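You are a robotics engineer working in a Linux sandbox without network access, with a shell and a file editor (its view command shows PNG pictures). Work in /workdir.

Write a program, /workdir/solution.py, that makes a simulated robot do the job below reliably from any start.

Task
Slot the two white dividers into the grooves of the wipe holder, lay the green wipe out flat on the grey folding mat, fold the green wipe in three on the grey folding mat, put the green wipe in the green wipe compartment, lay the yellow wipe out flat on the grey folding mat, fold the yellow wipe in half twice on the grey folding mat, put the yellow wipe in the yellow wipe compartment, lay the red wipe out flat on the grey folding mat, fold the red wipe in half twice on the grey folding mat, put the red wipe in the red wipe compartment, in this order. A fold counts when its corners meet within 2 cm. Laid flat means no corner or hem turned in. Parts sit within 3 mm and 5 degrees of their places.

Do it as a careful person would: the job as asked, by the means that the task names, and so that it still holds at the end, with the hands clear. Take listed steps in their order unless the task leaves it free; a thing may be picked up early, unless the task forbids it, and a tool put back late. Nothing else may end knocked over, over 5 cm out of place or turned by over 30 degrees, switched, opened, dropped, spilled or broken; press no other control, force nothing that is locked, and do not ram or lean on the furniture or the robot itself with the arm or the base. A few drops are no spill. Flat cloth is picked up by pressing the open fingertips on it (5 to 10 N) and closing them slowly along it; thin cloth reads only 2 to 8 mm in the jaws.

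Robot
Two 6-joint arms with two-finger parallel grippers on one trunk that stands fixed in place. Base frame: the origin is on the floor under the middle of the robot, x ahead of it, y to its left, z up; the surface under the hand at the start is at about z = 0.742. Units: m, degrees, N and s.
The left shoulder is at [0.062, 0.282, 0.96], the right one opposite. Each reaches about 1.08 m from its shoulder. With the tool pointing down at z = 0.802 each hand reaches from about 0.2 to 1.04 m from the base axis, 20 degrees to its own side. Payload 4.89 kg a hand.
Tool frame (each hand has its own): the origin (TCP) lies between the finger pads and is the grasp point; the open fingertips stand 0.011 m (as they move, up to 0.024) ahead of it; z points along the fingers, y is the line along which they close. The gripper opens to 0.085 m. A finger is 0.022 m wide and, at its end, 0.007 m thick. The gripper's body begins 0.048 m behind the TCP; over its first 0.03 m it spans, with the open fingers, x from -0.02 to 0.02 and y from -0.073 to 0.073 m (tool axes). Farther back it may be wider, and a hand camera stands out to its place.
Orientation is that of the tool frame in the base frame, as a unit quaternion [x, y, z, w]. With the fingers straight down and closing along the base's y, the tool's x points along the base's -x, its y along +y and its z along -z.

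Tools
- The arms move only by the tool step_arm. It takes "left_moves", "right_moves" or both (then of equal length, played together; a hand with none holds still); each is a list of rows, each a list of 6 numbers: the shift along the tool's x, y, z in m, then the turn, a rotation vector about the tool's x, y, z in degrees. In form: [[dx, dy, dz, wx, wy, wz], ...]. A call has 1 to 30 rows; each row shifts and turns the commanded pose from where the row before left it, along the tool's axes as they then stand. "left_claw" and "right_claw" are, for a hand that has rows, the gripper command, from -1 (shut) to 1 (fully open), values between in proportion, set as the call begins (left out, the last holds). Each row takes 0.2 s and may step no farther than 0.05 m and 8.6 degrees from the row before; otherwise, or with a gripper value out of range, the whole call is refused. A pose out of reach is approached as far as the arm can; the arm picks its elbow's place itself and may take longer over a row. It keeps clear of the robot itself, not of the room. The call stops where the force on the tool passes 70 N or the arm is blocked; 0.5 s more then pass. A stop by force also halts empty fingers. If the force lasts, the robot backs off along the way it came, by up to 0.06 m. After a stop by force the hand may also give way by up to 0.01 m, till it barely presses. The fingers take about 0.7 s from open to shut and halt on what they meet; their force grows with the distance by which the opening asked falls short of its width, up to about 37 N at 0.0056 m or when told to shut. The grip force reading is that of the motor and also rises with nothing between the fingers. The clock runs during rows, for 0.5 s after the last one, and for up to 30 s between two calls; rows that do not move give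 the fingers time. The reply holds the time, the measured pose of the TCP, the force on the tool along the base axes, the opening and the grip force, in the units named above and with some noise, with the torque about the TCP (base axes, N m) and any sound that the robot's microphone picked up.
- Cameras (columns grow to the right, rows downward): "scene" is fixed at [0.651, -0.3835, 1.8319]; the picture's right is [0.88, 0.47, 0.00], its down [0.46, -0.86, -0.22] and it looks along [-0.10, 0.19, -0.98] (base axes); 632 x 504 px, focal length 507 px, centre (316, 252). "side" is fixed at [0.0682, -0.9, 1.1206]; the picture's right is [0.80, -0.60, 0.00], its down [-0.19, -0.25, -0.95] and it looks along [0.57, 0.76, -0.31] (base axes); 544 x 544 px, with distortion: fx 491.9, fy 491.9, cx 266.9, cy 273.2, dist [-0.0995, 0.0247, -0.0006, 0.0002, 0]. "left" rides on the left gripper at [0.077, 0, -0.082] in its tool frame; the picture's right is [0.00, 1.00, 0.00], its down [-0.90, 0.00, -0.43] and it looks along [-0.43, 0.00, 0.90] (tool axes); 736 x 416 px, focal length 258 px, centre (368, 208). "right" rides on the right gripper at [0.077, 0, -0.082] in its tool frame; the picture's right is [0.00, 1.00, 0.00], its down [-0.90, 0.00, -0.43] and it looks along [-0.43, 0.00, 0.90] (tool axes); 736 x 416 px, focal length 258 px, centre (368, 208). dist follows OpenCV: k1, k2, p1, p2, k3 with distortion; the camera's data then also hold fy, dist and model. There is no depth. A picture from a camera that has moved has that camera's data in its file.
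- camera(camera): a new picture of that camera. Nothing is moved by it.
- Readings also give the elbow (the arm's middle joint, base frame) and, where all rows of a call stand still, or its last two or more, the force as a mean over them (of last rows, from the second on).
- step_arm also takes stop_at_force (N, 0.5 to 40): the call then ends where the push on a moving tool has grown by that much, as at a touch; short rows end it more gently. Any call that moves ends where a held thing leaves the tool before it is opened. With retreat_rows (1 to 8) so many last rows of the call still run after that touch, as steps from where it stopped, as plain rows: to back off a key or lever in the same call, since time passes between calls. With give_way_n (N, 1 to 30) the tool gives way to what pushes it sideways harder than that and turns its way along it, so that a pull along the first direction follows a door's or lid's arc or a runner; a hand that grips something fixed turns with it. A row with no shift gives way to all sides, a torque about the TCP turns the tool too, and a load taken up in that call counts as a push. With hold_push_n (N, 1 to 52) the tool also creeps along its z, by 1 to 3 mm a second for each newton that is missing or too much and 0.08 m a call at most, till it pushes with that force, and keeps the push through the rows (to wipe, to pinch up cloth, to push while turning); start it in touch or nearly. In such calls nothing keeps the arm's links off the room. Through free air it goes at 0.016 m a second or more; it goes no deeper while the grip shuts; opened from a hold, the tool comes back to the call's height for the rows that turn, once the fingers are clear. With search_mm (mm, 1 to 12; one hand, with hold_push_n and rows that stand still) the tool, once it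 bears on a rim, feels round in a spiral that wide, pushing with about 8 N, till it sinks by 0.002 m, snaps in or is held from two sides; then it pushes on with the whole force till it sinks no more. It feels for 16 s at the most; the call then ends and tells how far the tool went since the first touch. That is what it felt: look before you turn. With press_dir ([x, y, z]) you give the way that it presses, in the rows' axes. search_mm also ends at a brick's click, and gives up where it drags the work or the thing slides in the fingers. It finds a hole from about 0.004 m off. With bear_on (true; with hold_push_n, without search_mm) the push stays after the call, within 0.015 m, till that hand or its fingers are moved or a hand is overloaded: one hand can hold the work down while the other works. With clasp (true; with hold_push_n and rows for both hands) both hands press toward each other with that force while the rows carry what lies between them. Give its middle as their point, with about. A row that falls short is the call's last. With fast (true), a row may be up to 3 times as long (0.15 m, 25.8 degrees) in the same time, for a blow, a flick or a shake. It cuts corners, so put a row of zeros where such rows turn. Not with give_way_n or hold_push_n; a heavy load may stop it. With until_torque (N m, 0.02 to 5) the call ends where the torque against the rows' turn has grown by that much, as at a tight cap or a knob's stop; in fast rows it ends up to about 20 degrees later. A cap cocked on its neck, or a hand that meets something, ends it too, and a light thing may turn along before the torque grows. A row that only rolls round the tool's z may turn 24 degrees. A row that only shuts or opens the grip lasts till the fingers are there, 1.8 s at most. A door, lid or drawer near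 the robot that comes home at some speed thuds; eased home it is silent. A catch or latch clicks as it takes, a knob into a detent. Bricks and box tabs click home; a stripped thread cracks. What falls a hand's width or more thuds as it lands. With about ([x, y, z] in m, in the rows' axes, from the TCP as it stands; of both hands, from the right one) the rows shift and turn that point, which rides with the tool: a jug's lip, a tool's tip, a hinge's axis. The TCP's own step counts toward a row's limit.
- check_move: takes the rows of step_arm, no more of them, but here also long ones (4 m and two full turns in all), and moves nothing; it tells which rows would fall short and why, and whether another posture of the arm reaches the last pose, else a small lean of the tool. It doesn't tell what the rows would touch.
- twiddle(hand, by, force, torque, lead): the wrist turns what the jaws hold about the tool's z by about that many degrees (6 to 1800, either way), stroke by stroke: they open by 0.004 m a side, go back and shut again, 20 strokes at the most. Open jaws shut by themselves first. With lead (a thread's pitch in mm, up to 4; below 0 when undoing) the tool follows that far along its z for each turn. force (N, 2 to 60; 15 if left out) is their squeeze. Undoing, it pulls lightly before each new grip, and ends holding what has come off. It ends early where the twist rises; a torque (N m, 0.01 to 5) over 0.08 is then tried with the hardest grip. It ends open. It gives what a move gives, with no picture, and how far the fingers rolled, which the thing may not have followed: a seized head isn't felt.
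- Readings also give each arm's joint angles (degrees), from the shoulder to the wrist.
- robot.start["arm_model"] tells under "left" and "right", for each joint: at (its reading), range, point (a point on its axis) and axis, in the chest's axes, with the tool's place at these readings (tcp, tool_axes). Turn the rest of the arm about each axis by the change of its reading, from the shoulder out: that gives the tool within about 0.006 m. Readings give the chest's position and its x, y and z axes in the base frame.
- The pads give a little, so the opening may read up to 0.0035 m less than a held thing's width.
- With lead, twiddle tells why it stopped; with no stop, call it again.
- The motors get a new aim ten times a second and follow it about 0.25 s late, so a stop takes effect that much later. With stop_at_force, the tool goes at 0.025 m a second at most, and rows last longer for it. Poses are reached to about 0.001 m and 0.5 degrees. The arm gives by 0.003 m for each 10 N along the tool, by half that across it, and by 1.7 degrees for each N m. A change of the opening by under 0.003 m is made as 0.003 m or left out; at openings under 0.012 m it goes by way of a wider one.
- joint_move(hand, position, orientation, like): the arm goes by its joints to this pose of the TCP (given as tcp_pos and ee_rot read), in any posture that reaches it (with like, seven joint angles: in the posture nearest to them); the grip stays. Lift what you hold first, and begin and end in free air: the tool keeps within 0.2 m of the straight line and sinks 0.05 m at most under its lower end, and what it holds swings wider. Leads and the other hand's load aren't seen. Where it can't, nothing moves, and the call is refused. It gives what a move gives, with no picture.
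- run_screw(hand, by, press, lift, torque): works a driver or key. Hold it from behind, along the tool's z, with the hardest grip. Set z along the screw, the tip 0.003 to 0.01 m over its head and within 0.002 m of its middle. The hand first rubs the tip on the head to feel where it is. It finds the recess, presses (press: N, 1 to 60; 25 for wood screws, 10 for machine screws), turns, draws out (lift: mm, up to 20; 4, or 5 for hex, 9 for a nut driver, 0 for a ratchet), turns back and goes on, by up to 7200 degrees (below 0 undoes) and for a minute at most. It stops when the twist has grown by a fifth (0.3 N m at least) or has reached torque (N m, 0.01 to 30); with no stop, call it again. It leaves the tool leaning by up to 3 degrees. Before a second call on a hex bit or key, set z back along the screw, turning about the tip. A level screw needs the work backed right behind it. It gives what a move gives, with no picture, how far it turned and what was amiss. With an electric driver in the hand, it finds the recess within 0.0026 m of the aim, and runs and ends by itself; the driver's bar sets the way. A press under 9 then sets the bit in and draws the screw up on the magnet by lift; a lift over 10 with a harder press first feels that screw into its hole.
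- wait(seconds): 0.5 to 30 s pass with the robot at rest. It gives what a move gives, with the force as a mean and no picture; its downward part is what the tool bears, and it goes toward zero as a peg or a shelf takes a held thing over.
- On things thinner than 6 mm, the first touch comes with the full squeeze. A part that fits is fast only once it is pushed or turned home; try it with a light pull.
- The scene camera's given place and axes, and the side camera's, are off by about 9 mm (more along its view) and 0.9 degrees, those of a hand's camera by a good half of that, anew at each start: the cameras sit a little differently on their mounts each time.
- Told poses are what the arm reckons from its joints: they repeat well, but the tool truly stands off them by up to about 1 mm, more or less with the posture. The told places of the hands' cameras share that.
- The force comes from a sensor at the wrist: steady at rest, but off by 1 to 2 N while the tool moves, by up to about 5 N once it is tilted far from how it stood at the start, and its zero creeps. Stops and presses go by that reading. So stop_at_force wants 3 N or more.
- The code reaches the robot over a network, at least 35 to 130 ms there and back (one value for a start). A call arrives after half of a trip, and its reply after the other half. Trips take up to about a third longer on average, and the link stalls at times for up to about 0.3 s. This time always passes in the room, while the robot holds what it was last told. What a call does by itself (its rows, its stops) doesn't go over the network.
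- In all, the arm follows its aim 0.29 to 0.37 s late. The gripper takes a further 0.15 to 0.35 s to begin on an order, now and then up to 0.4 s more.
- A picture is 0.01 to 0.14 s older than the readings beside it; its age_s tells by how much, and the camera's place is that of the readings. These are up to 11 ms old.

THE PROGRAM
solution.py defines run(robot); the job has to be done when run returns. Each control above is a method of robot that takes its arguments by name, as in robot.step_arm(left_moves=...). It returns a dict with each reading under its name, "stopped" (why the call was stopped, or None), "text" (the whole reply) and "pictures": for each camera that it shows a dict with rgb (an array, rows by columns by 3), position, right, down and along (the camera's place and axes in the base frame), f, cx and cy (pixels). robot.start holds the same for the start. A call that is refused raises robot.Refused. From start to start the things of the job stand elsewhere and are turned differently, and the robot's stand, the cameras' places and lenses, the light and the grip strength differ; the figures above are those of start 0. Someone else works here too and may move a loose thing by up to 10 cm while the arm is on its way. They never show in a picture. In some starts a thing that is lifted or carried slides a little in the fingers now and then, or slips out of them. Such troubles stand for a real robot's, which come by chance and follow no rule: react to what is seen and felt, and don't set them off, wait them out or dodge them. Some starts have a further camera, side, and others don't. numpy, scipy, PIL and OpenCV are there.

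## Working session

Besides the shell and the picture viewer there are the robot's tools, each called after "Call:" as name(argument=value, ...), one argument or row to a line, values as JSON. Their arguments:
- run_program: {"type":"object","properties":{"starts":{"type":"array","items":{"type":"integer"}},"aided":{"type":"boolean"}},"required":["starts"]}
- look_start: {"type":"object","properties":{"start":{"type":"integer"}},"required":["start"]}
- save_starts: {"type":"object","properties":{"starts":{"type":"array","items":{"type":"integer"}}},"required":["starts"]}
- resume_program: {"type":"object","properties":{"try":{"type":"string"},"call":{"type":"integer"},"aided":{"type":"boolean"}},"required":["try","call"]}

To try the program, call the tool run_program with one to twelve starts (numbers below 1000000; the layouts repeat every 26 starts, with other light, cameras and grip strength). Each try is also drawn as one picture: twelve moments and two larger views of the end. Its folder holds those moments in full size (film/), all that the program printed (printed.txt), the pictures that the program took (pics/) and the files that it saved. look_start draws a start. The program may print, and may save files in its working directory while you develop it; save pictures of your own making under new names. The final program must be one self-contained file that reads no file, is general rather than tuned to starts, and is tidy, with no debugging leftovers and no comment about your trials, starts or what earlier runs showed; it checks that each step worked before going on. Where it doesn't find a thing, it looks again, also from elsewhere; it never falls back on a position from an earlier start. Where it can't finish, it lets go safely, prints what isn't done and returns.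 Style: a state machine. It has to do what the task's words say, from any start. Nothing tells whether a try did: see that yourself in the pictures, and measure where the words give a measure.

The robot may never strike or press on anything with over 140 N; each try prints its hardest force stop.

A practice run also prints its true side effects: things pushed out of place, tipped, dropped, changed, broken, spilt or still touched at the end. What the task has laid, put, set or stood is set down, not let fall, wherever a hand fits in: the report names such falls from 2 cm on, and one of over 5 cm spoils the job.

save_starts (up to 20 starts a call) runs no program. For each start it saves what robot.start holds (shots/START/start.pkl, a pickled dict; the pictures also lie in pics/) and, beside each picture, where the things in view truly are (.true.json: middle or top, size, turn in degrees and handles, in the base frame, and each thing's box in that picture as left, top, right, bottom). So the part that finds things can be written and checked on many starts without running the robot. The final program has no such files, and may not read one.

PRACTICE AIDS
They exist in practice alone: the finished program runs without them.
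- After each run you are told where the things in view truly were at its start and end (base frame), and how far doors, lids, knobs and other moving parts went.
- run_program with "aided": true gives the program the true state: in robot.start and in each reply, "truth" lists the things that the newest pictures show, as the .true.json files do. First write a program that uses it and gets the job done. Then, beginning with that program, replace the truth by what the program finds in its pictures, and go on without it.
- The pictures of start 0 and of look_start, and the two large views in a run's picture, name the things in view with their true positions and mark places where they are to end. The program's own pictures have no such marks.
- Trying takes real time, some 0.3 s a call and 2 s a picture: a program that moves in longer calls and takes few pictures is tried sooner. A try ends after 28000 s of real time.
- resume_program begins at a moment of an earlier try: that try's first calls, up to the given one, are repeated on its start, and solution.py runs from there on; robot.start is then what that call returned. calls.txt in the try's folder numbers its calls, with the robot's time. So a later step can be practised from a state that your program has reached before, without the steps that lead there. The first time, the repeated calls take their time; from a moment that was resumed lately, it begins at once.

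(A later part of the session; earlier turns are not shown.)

View /workdir/tmp/v.png

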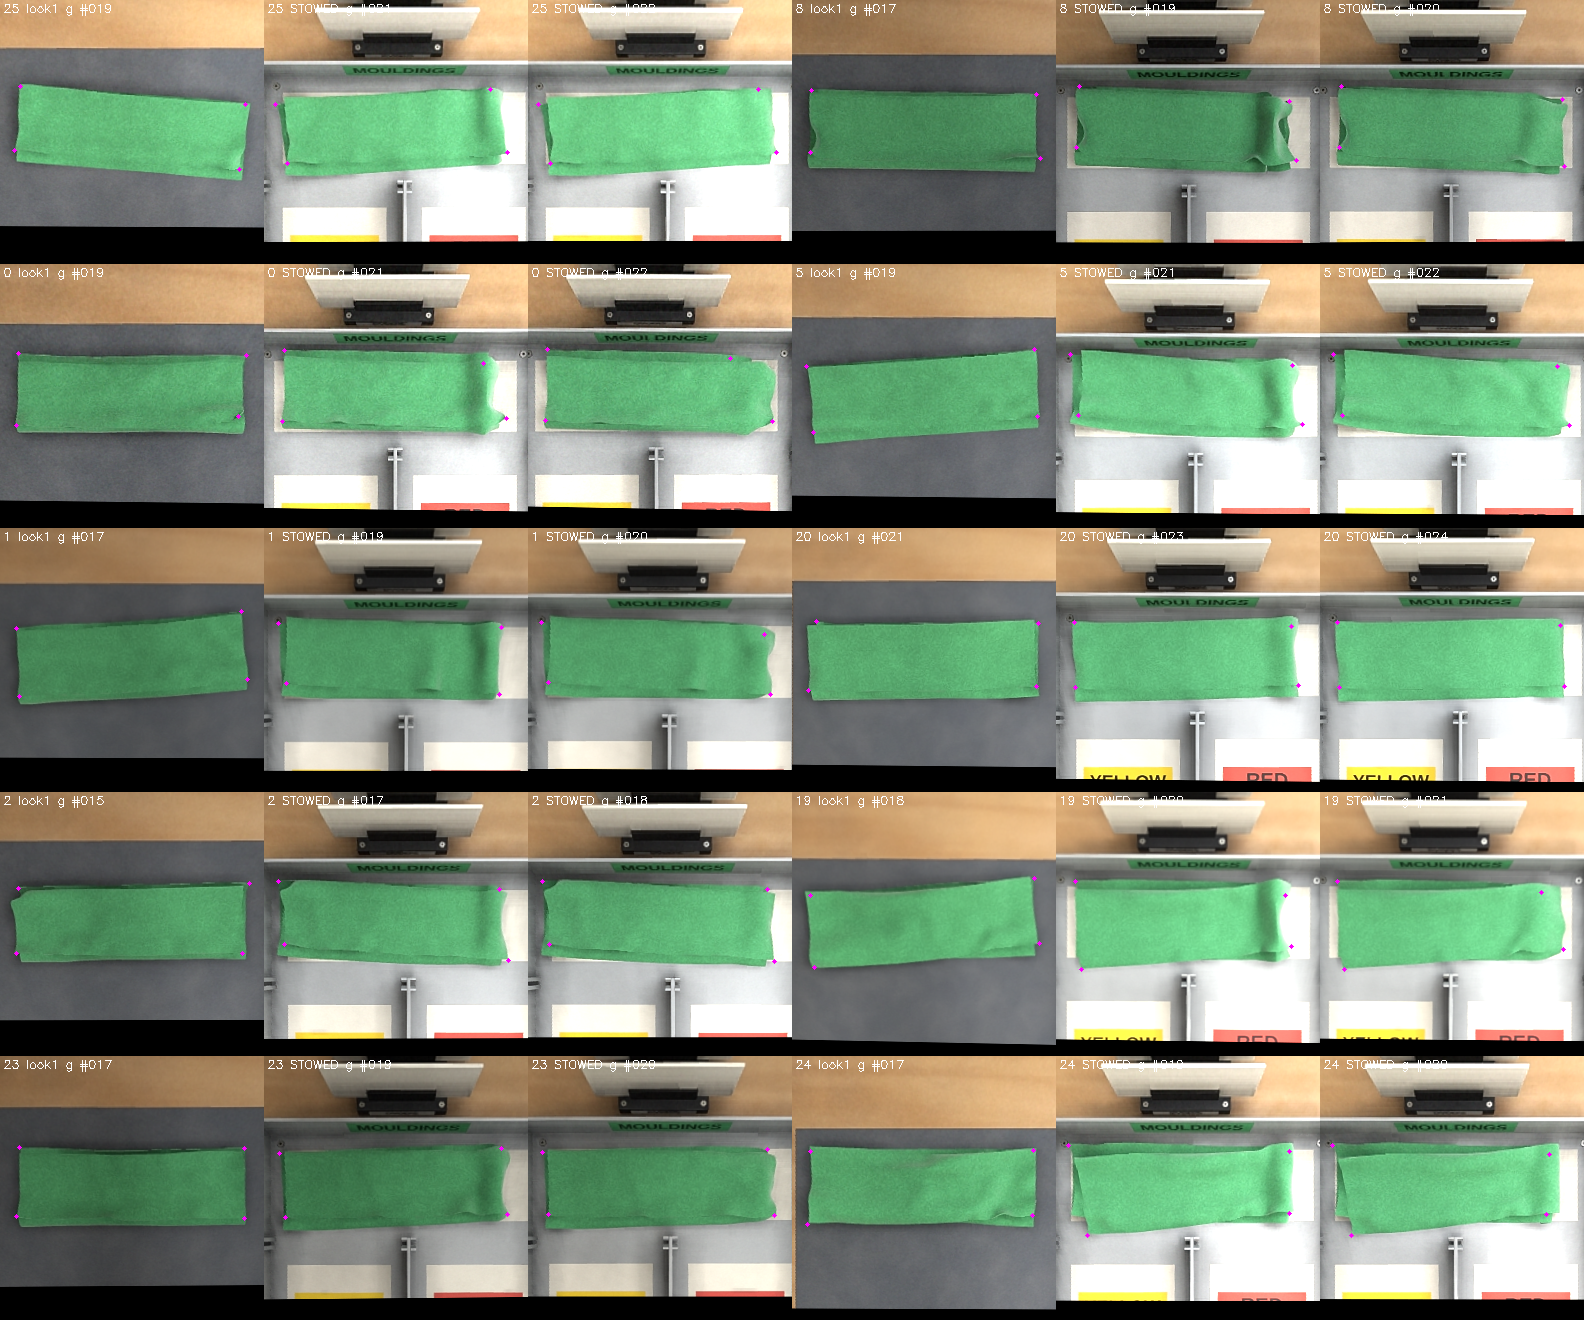

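```bash
cd /workdir && wc -l src/*.py && cat build.sh && cat src/dbg.py && cat dev/full.py && cat src/j_fold.py
```

```text
   53 src/a_head.py
  186 src/b_motion.py
  113 src/c_camera.py
  161 src/d_survey.py
   73 src/dbg.py
  128 src/e_cell.py
  164 src/f_dividers.py
  126 src/g_shape.py
  213 src/h_cloth.py
  206 src/i_flat.py
  337 src/j_fold.py
  192 src/k_job.py
 1952 total
#!/bin/bash
# usage: build.sh files...
cat src/a_head.py src/dbg.py src/b_motion.py "$@" > solution.py && python3 -m py_compile solution.py

import time, pickle, os, sys, json  #DBG
np.set_printoptions(precision=4, suppress=True, linewidth=200)
T0 = time.time()
def log(*a):
    with open('log.txt', 'a') as f: print(f'[{time.time()-T0:5.0f}]', *a, file=f)
NCALL = [0]
def dbg_move(arms, part, t_real, t_sim, options):
    L = arms.reading
    for t in L.get('truth') or []:
        if t['name'].endswith('wipe'): TRUTH[t['name']] = t
    s = ' '.join(f"{h[0]} {L[h+'_tcp_pos']} e{1000*dist(L[h+'_tcp_pos'],part[h][-1].pos):.0f} F{L[h+'_force']} o{L[h+'_opening']}" for h in part)
    extra = [l for l in L['text'].split('\n') if not (l.startswith(('t:', 'left_', 'right_', 'chest', 'truth')) or 'joints allow' in l)]
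    log(f"  t={L['t']:.1f} ({L['t']-t_sim:.1f}s, real {time.time()-t_real:.1f})", s, options or '', (L['stopped'] or '')[:110], [e[:200] for e in extra if not L['stopped'] or e[:30] not in L['stopped']] or '')
def truth_of(reply, name):
    return [t for t in (reply.get('truth') or []) if t['name'] == name]
def save_img(name, rgb):
    cv2.imwrite(name + '.jpg', np.ascontiguousarray(rgb[..., ::-1]), [cv2.IMWRITE_JPEG_QUALITY, 92])
def save_pkl(name, obj):
    pickle.dump(obj, open(name + '.pkl', 'wb'))
TRUTH = {}
NLOOK = [0]
def dbg_look(cell, view, reply):
    NLOOK[0] += 1
    TRUTH.pop('white divider', None)
    for t in reply.get('truth') or []:
        if t['name'] == 'white divider': TRUTH.setdefault(t['name'], []).append(t)
        else: TRUTH[t['name']] = t
    pic = dict(view.picture); pic['rgb'] = np.asarray(reply['pictures'][view.name]['rgb'])
    save_pkl(f'look{NLOOK[0]:03d}_{view.name}', {'pic': pic, 'name': view.name, 'error': cell.errors[view.name], 'gains': cell.gains[view.name], 'truth': dict(TRUTH), 'mat': cell.mat and (cell.mat.origin, cell.mat.turn), 'holder': cell.holder and (cell.holder.origin, cell.holder.turn), 't': cell.arms.reading['t']})
    log('look', NLOOK[0], view.name)
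def dbg_wipe(cell, colour, tag):
    t = TRUTH.get(colour + ' wipe')
    if t:
        c = np.array(t['own_corners'])
        log('TRUTH', tag, colour, 'open', t['lies_open'], 'top', t['top_z'], 'sides', [round(dist(c[i], c[(i+1) % 4]), 3) for i in range(4)], (c - at(cell.mat.origin, 0.741)).round(3).tolist())
def guarded(f):
    def g(robot):
        try: f(robot)
        except Exception:
            import traceback; log(traceback.format_exc()); print('EXC', traceback.format_exc()[-200:])
    return g
NSNAP = [0]
def snap(robot, hand, crop=True):
    p = np.asarray(robot.camera(camera=hand)['pictures'][hand]['rgb']); NSNAP[0] += 1
    save_img(f'snap{NSNAP[0]:02d}', p[110:340, 208:528] if crop is True else p[crop] if crop else p)
P = dict(snaps=False, film='', tents=False, gfar=-0.004, gbite=0.04, lead=0.05, gtug=0.0, gside=0.02)
def start_number():
    try: return int(os.getcwd().split('start')[-1])
    except ValueError: return 0
def dbg_fold(cell, colour, tag):
    t = TRUTH.get(colour + ' wipe')
    if not t: return
    c = 1000 * (np.array(t['own_corners']) - at(cell.mat.origin, 0.741))
    d = c[:, None] - c[None]; d2 = np.linalg.norm(d[..., :2], axis=-1); d3 = np.linalg.norm(d, axis=-1)
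    near = (d2 < 45)
    log('TRUE', tag, colour[0], t['lies_open'], ' '.join('%.0f,%.0f,%.0f' % tuple(p) for p in c), 'max2d %.0f 3d %.0f' % (d2[near].max(), d3[near].max()) if near.sum() > 4 else '')
def dbg_hang(cloth, hand, tag):
    tip = cloth.arms.measured(hand).tip
    for t in cloth.arms.reading.get('truth') or []:
        if t['name'].endswith('wipe') and t['name'][:-5] == P.get('colour'):
            log('HANG', tag, ' '.join('%.0f,%.0f,%.0f' % tuple(p) for p in 1000 * (np.array(t['own_corners']) - tip)))
def dbg_now(cell, colour, tag):
    for t in cell.arms.reading.get('truth') or []:
        if t['name'].endswith('wipe'): TRUTH[t['name']] = t
    dbg_fold(cell, colour, tag)
def dbg_stage(cloth, grips):
    R = cloth.arms.reading
    log('STAGE', ' '.join('%s o%.0f F%.0f T%.2f' % (h[0], 1000 * R[h + '_opening'], R[h + '_force'][2], np.array(R[h + '_torque'])[:2] @ toward(g.yaw)) for h, g in grips.items()))
    for h, g in grips.items():
        if P.get('tents') and isinstance(g, Ridge) and 0.020 < R[h + '_opening'] < 0.039:
            v = cloth.cell.look(h); log('TENT', h, NLOOK[0], round(1000 * R[h + '_opening']), json.dumps([*np.round(g.middle, 4), round(g.yaw, 1), g.lean]))
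        if h[0] in P['film']: snap(cloth.cell.robot, h)
P['redo'] = False; LIMITS[State.INSPECT_WIPE] = (18, State.INSPECT_WIPE)
_next = Job.next_thing
def _nt(self):
    P['colour'] = self.colours[0] if self.colours else None
    return _next(self)
Job.next_thing = _nt
run = guarded(run)

# ---------------------------------------------------------------- folding and putting away

# A wipe's size along the mat's x and y, as shares of its side: flat, and after each fold.
IN_THREE = ((1.0, 1.0), (1 / 3, 1.0))
IN_HALF_TWICE = ((1.0, 1.0), (1.0, 1 / 2), (1 / 2, 1 / 2))
FOLDS = {"green": IN_THREE, "yellow": IN_HALF_TWICE, "red": IN_HALF_TWICE}
TABLE_EDGE = -0.19          # along the mat's x
OVERHANG = 0.025            # by so much the end of a halved wipe sticks out, to be taken by its faces
TWO_LAYERS = 0.00215        # the jaws read more than this with two flat layers between them
RIDGE_INSET = 0.015         # a fold is pinched up this far from its ends


@dataclass(frozen=True)
class Tolerance:
    """By how much a folded wipe may be too small, too large, blunt at a corner, and short in its top layer."""
    small: float
    large: float
    blunt: float
    setback: float


OVERHANGING = Tolerance(0.024, 0.012, 0.0095, 0.017)
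ON_MAT = Tolerance(0.014, 0.0155, 0.0095, 0.016)
STOWED = Tolerance(0.020, 0.013, 0.012, 0.018)


def top_layer_setback(view, z, shape, corners, k):
    """How far from the corner k of the outline the top layer ends, which shows as a sharp line of shade."""
    cell, size, margin = 0.0005, 120, 10
    sides = np.array([unit(corners[(k + way) % 4] - corners[k]) for way in (1, -1)])
    grid = corners[k] + cell * np.dstack(np.meshgrid(range(size), range(size))) @ sides
    shade = np.log(view.sample(view.rgb, lifted(grid, z)).sum(axis=-1) + 10)
    outline = (shape.points - corners[k]) @ np.linalg.inv(sides) / cell + margin
    inside = 1.0 - grown(~filled(outline, (size + 2 * margin,) * 2), 7)[margin:-margin, margin:-margin]
    fine, coarse = (ndimage.gaussian_filter(shade * inside, sigma) / (ndimage.gaussian_filter(inside, sigma) + 1e-6)
                    for sigma in (1.2, 5.0))
    lines, (run, start) = (fine - coarse) * inside, np.meshgrid(np.arange(64), np.arange(90))
    slanted = [np.array([start + slope * run, run + 8]) for slope in np.arange(-1.2, 0.31, 0.05)]
    setbacks = []
    for images in ((lines, inside), (lines.T, inside.T)):
        total, count = (np.array([ndimage.map_coordinates(image, line, order=1).sum(axis=1) for line in slanted]) for image in images)
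        strength = (np.abs(total) / np.sqrt(64 * np.maximum(count, 32))).max(axis=0)
        peaks = (strength > max(0.035, 0.5 * strength.max())) & (strength == ndimage.maximum_filter1d(strength, 9))
        setbacks.append(cell * np.flatnonzero(peaks).max(initial=0))
    return float(np.hypot(*setbacks))


def place_between(near, far, share):
    """Where that share of a flat wipe's side lies; the far hem, which the hands held last, stays a little gathered."""
    return near + (0.5 * (FRINGE + share * WIPE_SIDE) + 0.5 * share * (dist(near, far) + 2 * FRINGE)) * unit(far - near)


def slanted_pose(point, z, inward, opening, turn, lean=45.0):
    """Slanted jaws, one above the other, with the lower pad's end at the point and this high above the mat."""
    angle = np.radians(lean)
    tip = at(point, MAT_Z + z) + max(opening, 0.004) / 2 * at(np.cos(angle) * inward, np.sin(angle))
    pose = Pose.with_tip(tip, wrap(heading(inward) + turn), lean * inward)
    return pose.shifted(tip_shortfall(opening) * pose.axes[:, 2])


class Folder:
    """Folds a wipe that lies flat on the mat and puts it in its compartment.
    A fold is made by pinching up its line with both hands and laying it down to one side."""

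    def __init__(self, cell, cloth, colour):
        self.cell, self.arms, self.cloth, self.colour = cell, cell.arms, cloth, colour
        self.compartment = Frame(cell.holder.place(LABELS[colour]), cell.holder.turn)
        self.in_three = FOLDS[colour] is IN_THREE
        self.side = self.length = WIPE_SIDE
        self.crest = float(np.clip(cell.mat.origin[0] - cell.mat.origin[1] - 0.41, 0.035, 0.12))     # the mat's y of the first fold in half
        self.attempts = 0
        self.misses = 0         # of the overhanging corner
        self.curled_up = False  # it stood too high for the fingers at the last miss
        self.inset = 0.0        # how far from that corner the right hand holds the hems

    def is_true(self, sheet, view, z, folds, frame, tolerance):
        """Whether the wipe looks as it should after so many folds. The frame has its own corners at the far right."""
        corners = sheet.in_frame(frame)
        excess = sheet.size_in(frame) - self.side * np.array(FOLDS[self.colour][folds])[:, None]
        blunt = max(-sheet.shape.depth(corner) for corner in (corners[1:3] if self.cell.keeper else corners))
        setback = max(top_layer_setback(view, z, sheet.shape, corners, k) for k in (range(4) if self.in_three else [1]))
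        setback -= 0.005 if self.in_three else 0.0      # the bulge of the fold that a hem is laid against
        log('SIZE', folds, (1000 * excess).round().tolist(), 'blunt %.0f setback %.0f' % (1000 * blunt, 1000 * setback), 'dent', (1000 * sheet.dents).round())  #DBG
        worst = max(-excess.min() / tolerance.small, excess.max() / tolerance.large, sheet.dents.max() / tolerance.blunt,
                    blunt / tolerance.blunt, setback / tolerance.setback)
        return worst < np.interp(self.attempts, (3, 8), (1.0, 1.25))

    def measure(self, folds):
        """The folded wipe's outline, seen from straight above the last fold, which stands up."""
        if self.in_three:
            target, height, yaw = (0.10, 0.0), 0.36, 0.0
        elif folds == 1:
            target, height, yaw = (-0.08, self.crest - 0.07), 0.30, 90.0
        else:
            target, height, yaw = (-0.02, self.crest - 0.07), 0.24, -90.0
        mat, z = self.cell.mat, MAT_Z + 2 * folds * PLY
        view = self.cell.look_at("right", mat.place(target), height, mat.turn + yaw)
        shape, whole = wipe_shape(view, self.colour, self.cell.holder, mat.origin, z=z)
        dbg_fold(self.cell, self.colour, f'look{folds}')  #DBG
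        if not whole:
            raise StepFailed("the folded wipe is not in view")
        sheet, tolerance = Sheet(shape), OVERHANGING if self.cell.keeper else ON_MAT
        log('OUT', (1000 * mat.local(sheet.in_frame(mat))).round().astype(int).tolist())  #DBG
        if not (sheet.is_square_to(mat) and self.is_true(sheet, view, z, folds, mat, tolerance)):
            raise StepFailed("the fold is not true")
        return sheet

    def fold(self, sheet):
        """Makes the first fold of a flat wipe."""
        self.side, self.length = sheet.sides.mean(), sheet.size_in(self.cell.mat)[0].mean()
        self.attempts, self.misses, self.curled_up = self.attempts + 1, 0, False
        if self.in_three:
            self.fold_in_three(sheet)
        else:
            self.fold_in_half(sheet)

    def fold_in_three(self, sheet):
        """The line a third in from the near hem goes onto the far hem; the near third trails and lies on top."""
        near_right, far_right, far_left, near_left = sheet.in_frame(self.cell.mat)
        way = unit(far_left + far_right - near_left - near_right)
        sides = {"left": (near_left, far_left), "right": (near_right, far_right)}
        grips = {h: Ridge(place_between(near, far, 0.3125) - SIDE[h] * 0.015 * perp(way), heading(way) - 90 * SIDE[h])
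                 for h, (near, far) in sides.items()}
        self.cloth.pinch(grips, self.colour, sheet.shape)

        def path(lean):
            return self.swing(way + P['gshift'] * perp(way), (0.03, 0.045, 0.0), (0.075, 0.088, 0.0), (0.10, 0.086, 0.2 * lean),
                              (0.135, 0.045, 0.67 * lean), (0.5625 * self.side + P['gfar'], 0.009, lean))

        lean = next((lean for lean in range(45, 0, -5)
                     if all(self.arms.spare_reach(h, poses[-1]) > 0.04 for h, poses in path(lean).items())), 0)
        log('lean', lean)  #DBG
        self.cloth.carry(path(lean), step=0.018, ease=2)
        self.slip_off({h: way for h in HANDS})
        dbg_now(self.cell, self.colour, 'turned')  #DBG
        if lean < 35:
            self.pat_down({h: far - SIDE[h] * 0.015 * perp(way) for h, (_, far) in sides.items()}, way)

    def fold_in_half(self, sheet):
        """The halved wipe is drawn leftward onto the mat, with its near end over the table's edge.
        The left hand keeps hold of that end."""
        arms, mat = self.arms, self.cell.mat
        near_right, far_right, far_left, near_left = sheet.in_frame(mat)
        near, far = (near_right + near_left) / 2, (far_right + far_left) / 2
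        ahead, leftward = unit(far - near), toward(mat.turn + 90)
        self.cloth.pinch({"left": Ridge(near + RIDGE_INSET * ahead, heading(ahead)),
                          "right": Ridge(far - RIDGE_INSET * ahead, heading(ahead))}, self.colour, sheet.shape)
        end = TABLE_EDGE - OVERHANG + RIDGE_INSET
        along = {"left": end, "right": end + dist(arms.aim["left"].tip, arms.aim["right"].tip)}

        def paths(*places):
            """A place is a distance short of the goal, a height and a lean backward."""
            return {h: [Pose.with_tip(at(mat.place((along[h] + 0.3 * short, self.crest - short)), MAT_Z + z), mat.turn, -lean * leftward)
                        for short, z, lean in places] for h in HANDS}

        lean = next((lean for lean in range(45, 0, -5)
                     if all(arms.spare_reach(h, p[0]) > 0.02 for h, p in paths((0.0, 0.008, lean)).items())), 0)
        log('lean', lean)  #DBG
        run = min(self.crest + 0.145, 0.22)
        hung = paths((run, 0.142, 0.0))
        self.cloth.carry({h: [arms.aim[h].raised(0.142)] + hung[h] for h in HANDS}, step=0.035, ease=3)
        dbg_hang(self.cloth, 'left', 'hung')  #DBG
        self.cloth.carry(paths((run - 0.01, 0.130, 0.0), (0.14, 0.118, 0.0), (0.095, 0.104, 0.1 * lean), (0.04, 0.06, 0.6 * lean), (0.0, 0.008, lean)),
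                         step=0.018, ease=2)
        self.slip_off({"right": leftward})
        self.cell.keeper = "left"

    def take_corner(self, sheet):
        """The right hand gets one finger under the hems' corner that overhangs the table, swings it up and shuts on it.
        Tells whether it holds both layers; if not, it has let go again."""
        arms, mat = self.arms, self.cell.mat
        near, far = sheet.in_frame(mat)[:2]
        inward = unit(far - near)
        on_table = (mat.local(far)[0] - TABLE_EDGE) / (inward @ toward(mat.turn))
        overhang = self.length - on_table
        log('OVER', round(1000 * overhang), round(1000 * (TABLE_EDGE - mat.local(near)[0])), round(1000 * self.length), round(1000 * self.side))  #DBG
        if not 0.01 < overhang < 0.04:
            raise StepFailed("the wipe does not overhang the table as it should")
        brink = far - on_table * inward + 0.018 * perp(inward)

        def pose(out, z, opening=FULL_OPENING):
            return slanted_pose(brink - out * inward, z, inward, opening, 90)

        self.cloth.approach({"right": pose(overhang + 0.008, -0.012)}, FULL_OPENING, self.colour, sheet.shape)
        arms.move({"right": pose(0.005, -0.044)}, step=0.014, rest=1)
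        swing = [pose(max(out * overhang, 0.005), max(z * overhang, -0.044)) for out, z in ((0.1, -1.35), (0.38, -0.6), (0.25, 0.08))]
        top = (0.25 * overhang - 0.005, 0.004 if self.curled_up else 0.014)
        arms.move({"right": swing + [pose(*top)]}, step=0.009)
        if P['snaps']: snap(self.cell.robot, 'right')  #DBG
        for opening in (0.05, 0.024):
            arms.move({"right": pose(*top, opening)}, opening=opening, rest=2)
        if P['snaps']: snap(self.cell.robot, 'right')  #DBG
        arms.grip(["right"], 0.0, rest=1)
        if P['snaps']: snap(self.cell.robot, 'right')  #DBG
        log('PINCH', 'face', arms.opening('right'), arms.opening('left'))  #DBG
        dbg_now(self.cell, self.colour, 'pinched')  #DBG
        self.inset = overhang - 0.005
        if arms.opening("right") > TWO_LAYERS:
            return True
        self.misses += 1
        self.curled_up = arms.opening("right") < HELD and not self.curled_up
        arms.move({"right": pose(*top, 0.04)}, opening=0.04, rest=2)
        arms.move({"right": [pose(overhang + 0.008, 0.0, 0.04), pose(overhang + 0.02, 0.06, 0.04)]}, step=0.012)
        if self.misses > 2:
            raise StepFailed("the fingers did not catch the corner")
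        return False

    def fold_in_half_again(self, sheet):
        """Both hands turn the near end over onto the far one: the left holds it by the first fold, the right by the hems."""
        arms = self.arms
        near_right, far_right, far_left, near_left = sheet.in_frame(self.cell.mat)
        way = unit(far_left + far_right - near_left - near_right)
        starts = {h: arms.aim[h].tip[:2] for h in HANDS}
        goals = {h: starts[h] + ((far - starts[h]) @ way - inset) * way - 0.003 * perp(way)
                 for h, far, inset in (("left", far_left, RIDGE_INSET + 0.003), ("right", far_right, self.inset))}

        def tip(hand, share, z):
            return at(starts[hand] + share * (goals[hand] - starts[hand]), MAT_Z + z)

        def hems(share, z, lean):
            return Pose.with_tip(tip("right", share, z), heading(way) + 90, lean * way)

        def fold(share, z, roll, back, lean):
            return Pose.with_tip(tip("left", share, z), heading(way) + roll, -back * way - lean * perp(way))

        lean = next((lean for lean in range(45, 0, -5) if arms.spare_reach("right", hems(1.1, 0.02, -lean)) > 0.02), 0)
        roll = next((roll for roll in range(180, 120, -2) if arms.spare_reach("left", fold(1.0, 0.011, roll, 0.0, 55.0)) > 0.015), 120)
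        log('lean', lean, 'roll', roll)  #DBG
        arc = ((0.15, 0.055), (0.33, 0.095), (0.5, 0.105), (0.71, 0.085), (0.89, 0.04), (1.0, 0.011))
        leans = (30.0, 10.0, 0.0, -0.25 * lean, -0.67 * lean, -lean)
        turns = ((28.0, 20.0, 42.0), (58.0, 18.0, 56.0), (88.0, 8.0, 64.0), (115.0, 0.0, 64.0), (0.9 * roll, 0.0, 60.0), (roll, 0.0, 55.0))
        self.cloth.carry({"right": [hems(*place, lean) for place, lean in zip(arc, leans)],
                          "left": [fold(*place, *turn) for place, turn in zip(arc, turns)]}, step=0.018, ease=2)
        dbg_now(self.cell, self.colour, 'placed')  #DBG
        if P['snaps']: snap(self.cell.robot, 'right', None); snap(self.cell.robot, 'left', None)  #DBG
        self.cell.keeper = None
        self.slip_off({"right": way, "left": perp(way)})

    def swing(self, way, *places):
        """Paths for both hands; a place is a distance along `way`, a height and a lean backward."""
        return {h: [Pose.with_tip(at(here.tip[:2] + along * way, MAT_Z + z), here.yaw, np.asarray(here.lean) - lean * way)
                    for along, z, lean in places] for h, here in self.arms.aim.items()}

    def slip_off(self, ways):
        """Opens the leaning jaws and draws them off over the edge that they held."""
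        arms = self.arms
        arms.move({h: arms.aim[h].raised(0.005) for h in ways}, opening=0.016, rest=1)
        arms.move({h: [arms.within_reach(h, arms.aim[h].shifted(at(ahead * way, up))) for ahead, up in ((0.025, 0.012), (0.035, 0.06))]
                   for h, way in ways.items()}, step=0.015)

    def pat_down(self, ends, way):
        """The shut fingers come from behind, tip over the ends of a fold that stands up and press them."""
        arms = self.arms

        def poses(*places):
            return {h: [arms.within_reach(h, Pose.with_tip(at(end - back * way, MAT_Z + 3 * PLY + up), arms.aim[h].yaw))
                        for back, up in places] for h, end in ends.items()}

        arms.move(poses((0.040, 0.05), (0.036, 0.020)), opening=0.0, step=0.025)
        arms.move(poses((0.022, 0.014), (0.014, 0.008), (0.009, 0.002)), step=0.009, rest=1)
        arms.move(poses((0.009, 0.05)), step=0.025)

    def stow(self, sheet):
        if self.in_three:
            self.stow_strip(sheet)
        else:
            self.stow_square(sheet)

    def inside(self, yaw, *places):
        """Poses with the fingertips at places in the compartment's frame."""
        return [Pose.with_tip(at(self.compartment.place((x, y)), z), self.compartment.turn + yaw) for x, y, z in places]

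    def stow_strip(self, sheet):
        """The right hand gathers the strip's right end, with a bite long enough for all three layers to buckle,
        and tows it over the wall into its compartment."""
        arms, bite = self.arms, P['gbite']
        near_right, far_right, far_left, near_left = sheet.in_frame(self.cell.mat)
        right, left = (near_right + far_right) / 2, (near_left + far_left) / 2
        grip = Grip(right, unit(left - right), heading(left - right) - 90, 3, bite=bite, tug=P['gtug'])
        self.cloth.pinch({"right": self.cloth.fitted("right", grip) or grip}, self.colour, sheet.shape)
        dbg_now(self.cell, self.colour, 'pinched')  #DBG
        aside = -0.4 * np.clip(self.compartment.local(left)[0], -0.05, 0.05)      # steering wide brings the tail into line
        y = bite - 0.142
        self.cloth.carry({"right": [arms.aim["right"].raised(0.06)]}, step=0.025, ease=2)
        dbg_now(self.cell, self.colour, 'pinched up')  #DBG
        self.cloth.carry({"right": self.inside(0.0, (aside, 0.21, RIM_Z + 0.045), (0.5 * aside, y + 0.10, RIM_Z + 0.04),
                                               (0.0, y + 0.045, RIM_Z + 0.005), (0.0, y, FLOOR_Z + 0.008))}, step=0.025, ease=2)
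        dbg_now(self.cell, self.colour, 'laid')  #DBG
        if P['snaps']: snap(self.cell.robot, 'right')  #DBG
        arms.grip(["right"], 0.07)
        if P['snaps']: snap(self.cell.robot, 'right')  #DBG
        arms.move({"right": self.inside(0.0, (0.0, y - 0.01, FLOOR_Z + 0.03), (0.0, y - 0.01, FLOOR_Z + 0.08))}, step=0.014)

    def stow_square(self, sheet):
        """The right hand takes the square by its last fold, hangs it outside the compartment and draws it in over the wall."""
        arms, bite = self.arms, 0.045
        near_right, far_right, far_left, near_left = sheet.in_frame(self.cell.mat)
        nose = (near_right + near_left) / 2
        inward = unit(sheet.middle - nose)
        grip = Grip(nose, inward, heading(inward) - 90, 4, bite=bite, tug=0.006)
        self.cloth.pinch({"right": self.cloth.fitted("right", grip) or grip}, self.colour, sheet.shape)
        dbg_now(self.cell, self.colour, 'pinched')  #DBG
        if P['snaps']: snap(self.cell.robot, 'right')  #DBG
        here, yaw = arms.aim["right"], 90.0

        def places(*places):
            return self.inside(yaw, *[(x, 0.0, z) for x, z in places])

        lifted = [Pose.with_tip(at(here.tip[:2] + 0.02 * inward, MAT_Z + 0.06), here.yaw, 0.4 * np.asarray(here.lean)),
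                  Pose.with_tip(at(here.tip[:2] + 0.06 * inward, RIM_Z + 0.16), here.yaw)]
        self.cloth.carry({"right": lifted + places((-0.13, RIM_Z + 0.16))}, step=0.035, ease=3)
        dbg_hang(self.cloth, 'right', 'high %.4f' % self.arms.opening('right'))  #DBG
        if P['snaps']: snap(self.cell.robot, 'right', None)  #DBG
        self.cloth.carry({"right": places((-0.13, RIM_Z + 0.09), (-0.06, RIM_Z + 0.08), (0.04 - bite, RIM_Z + 0.035),
                                          (0.063 - bite, FLOOR_Z + 0.008))}, step=0.022, ease=2)
        if P['snaps']: snap(self.cell.robot, 'right')  #DBG
        dbg_now(self.cell, self.colour, 'laid')  #DBG
        arms.grip(["right"], 0.03)
        arms.move({"right": places((0.063 - bite, FLOOR_Z + 0.035), (0.063 - bite, FLOOR_Z + 0.08))}, step=0.014)

    def is_stowed(self):
        """Whether the wipe lies folded within the walls of its compartment."""
        place, z = Frame(self.compartment.origin, self.compartment.turn + 180), FLOOR_Z + 0.005
        view = self.cell.look_at("right", place.origin, 0.33 if self.in_three else 0.28)
        dbg_fold(self.cell, self.colour, 'STOWED')  #DBG
        shape, whole = wipe_shape(view, self.colour, self.cell.holder, place.origin, 0.25, z)
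        if not whole:
            return False
        beyond = (np.abs(place.local(shape.points)) - COMPARTMENT_HALF[self.colour]).max()
        log('BEYOND', round(1000 * beyond), (1000 * place.local(shape.middle)).round())  #DBG
        return self.is_true(Sheet(shape), view, z, -1, place, STOWED) and beyond < 0.006

    def top_corner(self, stowed):
        """The way from the folded wipe's middle to a free corner of its top layer."""
        return toward(self.cell.mat.turn + (135 if stowed or self.in_three else -45))
```

```bash
cd /workdir && cat src/a_head.py src/k_job.py
```

```text
"""Slots two dividers into a wipe holder, then flattens, folds and stows three wipes."""
from collections import Counter
from dataclasses import dataclass, replace
from enum import Enum, auto

import cv2
import numpy as np
from scipy import ndimage
from scipy.optimize import least_squares
from scipy.spatial.transform import Rotation

HANDS = ("left", "right")
SIDE = {"left": 1.0, "right": -1.0}
OTHER = {"left": "right", "right": "left"}
UP = np.array([0.0, 0.0, 1.0])


class StepFailed(Exception):
    """A step did not give the result that it should."""


def unit(v):
    v = np.asarray(v, float)
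    return v / max(np.linalg.norm(v), 1e-9)


def dist(a, b):
    return float(np.linalg.norm(np.asarray(a) - np.asarray(b)))


def perp(v):
    return np.array([-v[1], v[0]])


def cross(a, b):
    return a[0] * b[1] - a[1] * b[0]


def heading(v):
    return float(np.degrees(np.arctan2(v[1], v[0])))


def toward(degrees):
    return np.array([np.cos(np.radians(degrees)), np.sin(np.radians(degrees))])


def wrap(degrees, period=360.0):
    return (degrees + period / 2) % period - period / 2


def at(xy, z):
    return np.array([xy[0], xy[1], z], float)



# ---------------------------------------------------------------- the job

class State(Enum):
    SURVEY = auto()
    CHECK_SLOT = auto()
    TAKE_DIVIDER = auto()
    SLOT_DIVIDER = auto()
    INSPECT_WIPE = auto()
    DRAW_OUT = auto()
    SPREAD = auto()
    STROKE = auto()
    FOLD = auto()
    CHECK_FOLD = auto()
    TAKE_CORNER = auto()
    FOLD_AGAIN = auto()
    STOW = auto()
    CHECK_STOWED = auto()
    DONE = auto()
    GIVE_UP = auto()


# How often a state may be entered for one divider or wipe, and where to go on when it fails.
LIMITS = {State.SURVEY: (3, State.SURVEY),
          State.CHECK_SLOT: (10, State.CHECK_SLOT),
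          State.TAKE_DIVIDER: (6, State.CHECK_SLOT),
          State.SLOT_DIVIDER: (6, State.CHECK_SLOT),
          State.INSPECT_WIPE: (70, State.INSPECT_WIPE),
          State.DRAW_OUT: (15, State.INSPECT_WIPE),
          State.SPREAD: (25, State.INSPECT_WIPE),
          State.STROKE: (12, State.INSPECT_WIPE),
          State.FOLD: (14, State.INSPECT_WIPE),
          State.CHECK_FOLD: (40, State.INSPECT_WIPE),
          State.TAKE_CORNER: (20, State.INSPECT_WIPE),
          State.FOLD_AGAIN: (14, State.INSPECT_WIPE),
          State.STOW: (8, State.CHECK_FOLD),
          State.CHECK_STOWED: (8, State.CHECK_STOWED)}


class Job:
    """The state machine. Each state's method does one step and returns the next state."""

    def __init__(self, robot):
        self.cell = Cell(robot)
        self.cloth, self.dividers = Cloth(self.cell), Dividers(self.cell)
        self.slots, self.colours = list(range(len(SLOTS))), list(FOLDS)
        self.visits = Counter()
        self.previous = None
        self.flattener = self.folder = self.sheet = self.grips = None
        self.folds = 0

    def run(self, state=State.SURVEY):
        while state in LIMITS:
            limit, on_failure = LIMITS[state]
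            self.visits[state] += 1
            if self.visits[state] > limit:
                break
            log('STATE', state.name, self.colours[:1], round(self.cell.arms.reading['t']))  #DBG
            try:
                following = getattr(self, state.name.lower())()
            except (StepFailed, self.cell.robot.Refused) as failure:
                print(f"{state.name.lower().replace('_', ' ')}: {failure}")
                log('FAILED', failure)  #DBG
                self.free_hands()
                following = on_failure
            self.previous, state = state, following
        self.finish()

    def free_hands(self):
        try:
            if self.slots:
                self.dividers.let_go()
            else:
                self.cloth.let_go()
        except (StepFailed, self.cell.robot.Refused) as failure:
            print(f"letting go: {failure}")

    def finish(self):
        self.free_hands()
        try:
            self.cell.travel({h: self.cell.parked(h) for h in HANDS})
        except (StepFailed, self.cell.robot.Refused) as failure:
            print(f"parking: {failure}")
        left_over = [f"divider {k + 1}" for k in self.slots] + [f"the {colour} wipe" for colour in self.colours]
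        print("Not done: " + ", ".join(left_over) if left_over else "Done.")
        log('END', left_over, round(self.cell.arms.reading['t']))  #DBG

    def next_thing(self):
        self.visits.clear()
        if self.slots:
            return State.TAKE_DIVIDER
        if not self.colours:
            return State.DONE
        self.flattener = Flattener(self.cell, self.cloth, self.colours[0])
        self.folder = Folder(self.cell, self.cloth, self.colours[0])
        return State.INSPECT_WIPE

    def survey(self):
        self.cell.survey()
        return self.next_thing()

    def take_divider(self):
        self.dividers.pick(self.dividers.locate())
        return State.SLOT_DIVIDER

    def slot_divider(self):
        self.dividers.insert(self.slots[0], self.visits[State.SLOT_DIVIDER] - 1)
        return State.CHECK_SLOT

    def check_slot(self):
        if not self.dividers.is_seated(self.slots[0]):
            return State.TAKE_DIVIDER
        self.slots.pop(0)
        return self.next_thing()

    def find_wipe(self):
        """The wipe's outline: over the mat first, then all over the table, and from close by."""
        cell, colour = self.cell, self.colours[0]
        for hand, place in (("left", (0.0, 0.0)), ("left", (0.1, 0.3)), ("right", (0.05, -0.35)), ("left", (0.3, 0.0))):
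            view = cell.look_at(hand, cell.mat.place(place), 0.45)
            shape, whole = wipe_shape(view, colour, cell.holder, cell.mat.origin)
            if whole and dist(shape.middle, cell.mat.origin) < 0.15:
                return shape
            shape, _ = wipe_shape(view, colour, cell.holder, cell.mat.place((0.15, 0.0)), 0.6)
            if shape:
                hand = "left" if cell.mat.local(shape.middle)[1] > -0.1 else "right"
                view = cell.look_at(hand, shape.middle, 0.36, heading(shape.middle - cell.arms.shoulder[hand][:2]))
                shape, _ = wipe_shape(view, colour, cell.holder, shape.middle, 0.3)
                if shape:
                    return shape
        raise StepFailed(f"the {colour} wipe was not found")

    def inspect_wipe(self):
        mat, shape = self.cell.mat, self.find_wipe()
        dbg_fold(self.cell, self.colours[0], 'look0')  #DBG
        sheet = self.sheet = Sheet(shape)
        on_mat = np.all(np.abs(mat.local(shape.points)) < np.add(MAT_HALF, 0.004))
        log('SHEET', (1000 * sheet.sides).round(), 'miss', (1000 * sheet.missing).round(), 'dent', (1000 * sheet.dents).round(), round(1000 * sheet.skew), on_mat)  #DBG
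        if sheet.is_flat() and on_mat and sheet.is_square_to(mat):
            return State.FOLD
        if sheet.is_open() and on_mat and MOST_MISSING <= sheet.missing.max() < 0.035 and self.previous is not State.STROKE:
            return State.STROKE
        if dist(shape.middle, mat.origin) > 0.2 or self.flattener.is_stuck(shape):
            return State.DRAW_OUT
        self.grips = self.flattener.spreading_grips(shape)
        return State.SPREAD if self.grips else State.DRAW_OUT

    def draw_out(self):
        self.flattener.draw_out(self.sheet.shape)
        return State.INSPECT_WIPE

    def spread(self):
        self.flattener.spread(self.sheet.shape, self.grips)
        return State.INSPECT_WIPE

    def stroke(self):
        self.flattener.stroke_corners(self.sheet)
        return State.INSPECT_WIPE

    def fold(self):
        self.folder.fold(self.sheet)
        self.folds, self.flattener.top_corner = 1, self.folder.top_corner(stowed=False)
        return State.CHECK_FOLD

    def check_fold(self):
        self.sheet = self.folder.measure(self.folds)
        return State.TAKE_CORNER if self.cell.keeper else State.STOW

    def take_corner(self):
        return State.FOLD_AGAIN if self.folder.take_corner(self.sheet) else State.CHECK_FOLD

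    def fold_again(self):
        self.folder.fold_in_half_again(self.sheet)
        self.folds = 2
        return State.CHECK_FOLD

    def stow(self):
        self.folder.stow(self.sheet)
        return State.CHECK_STOWED

    def check_stowed(self):
        if not self.folder.is_stowed():
            print(f"the {self.colours[0]} wipe does not lie well in its compartment")
            self.flattener.top_corner = self.folder.top_corner(stowed=True)
            return State.INSPECT_WIPE
        self.colours.pop(0)
        return self.next_thing()


def run(robot):
    Job(robot).run()
```

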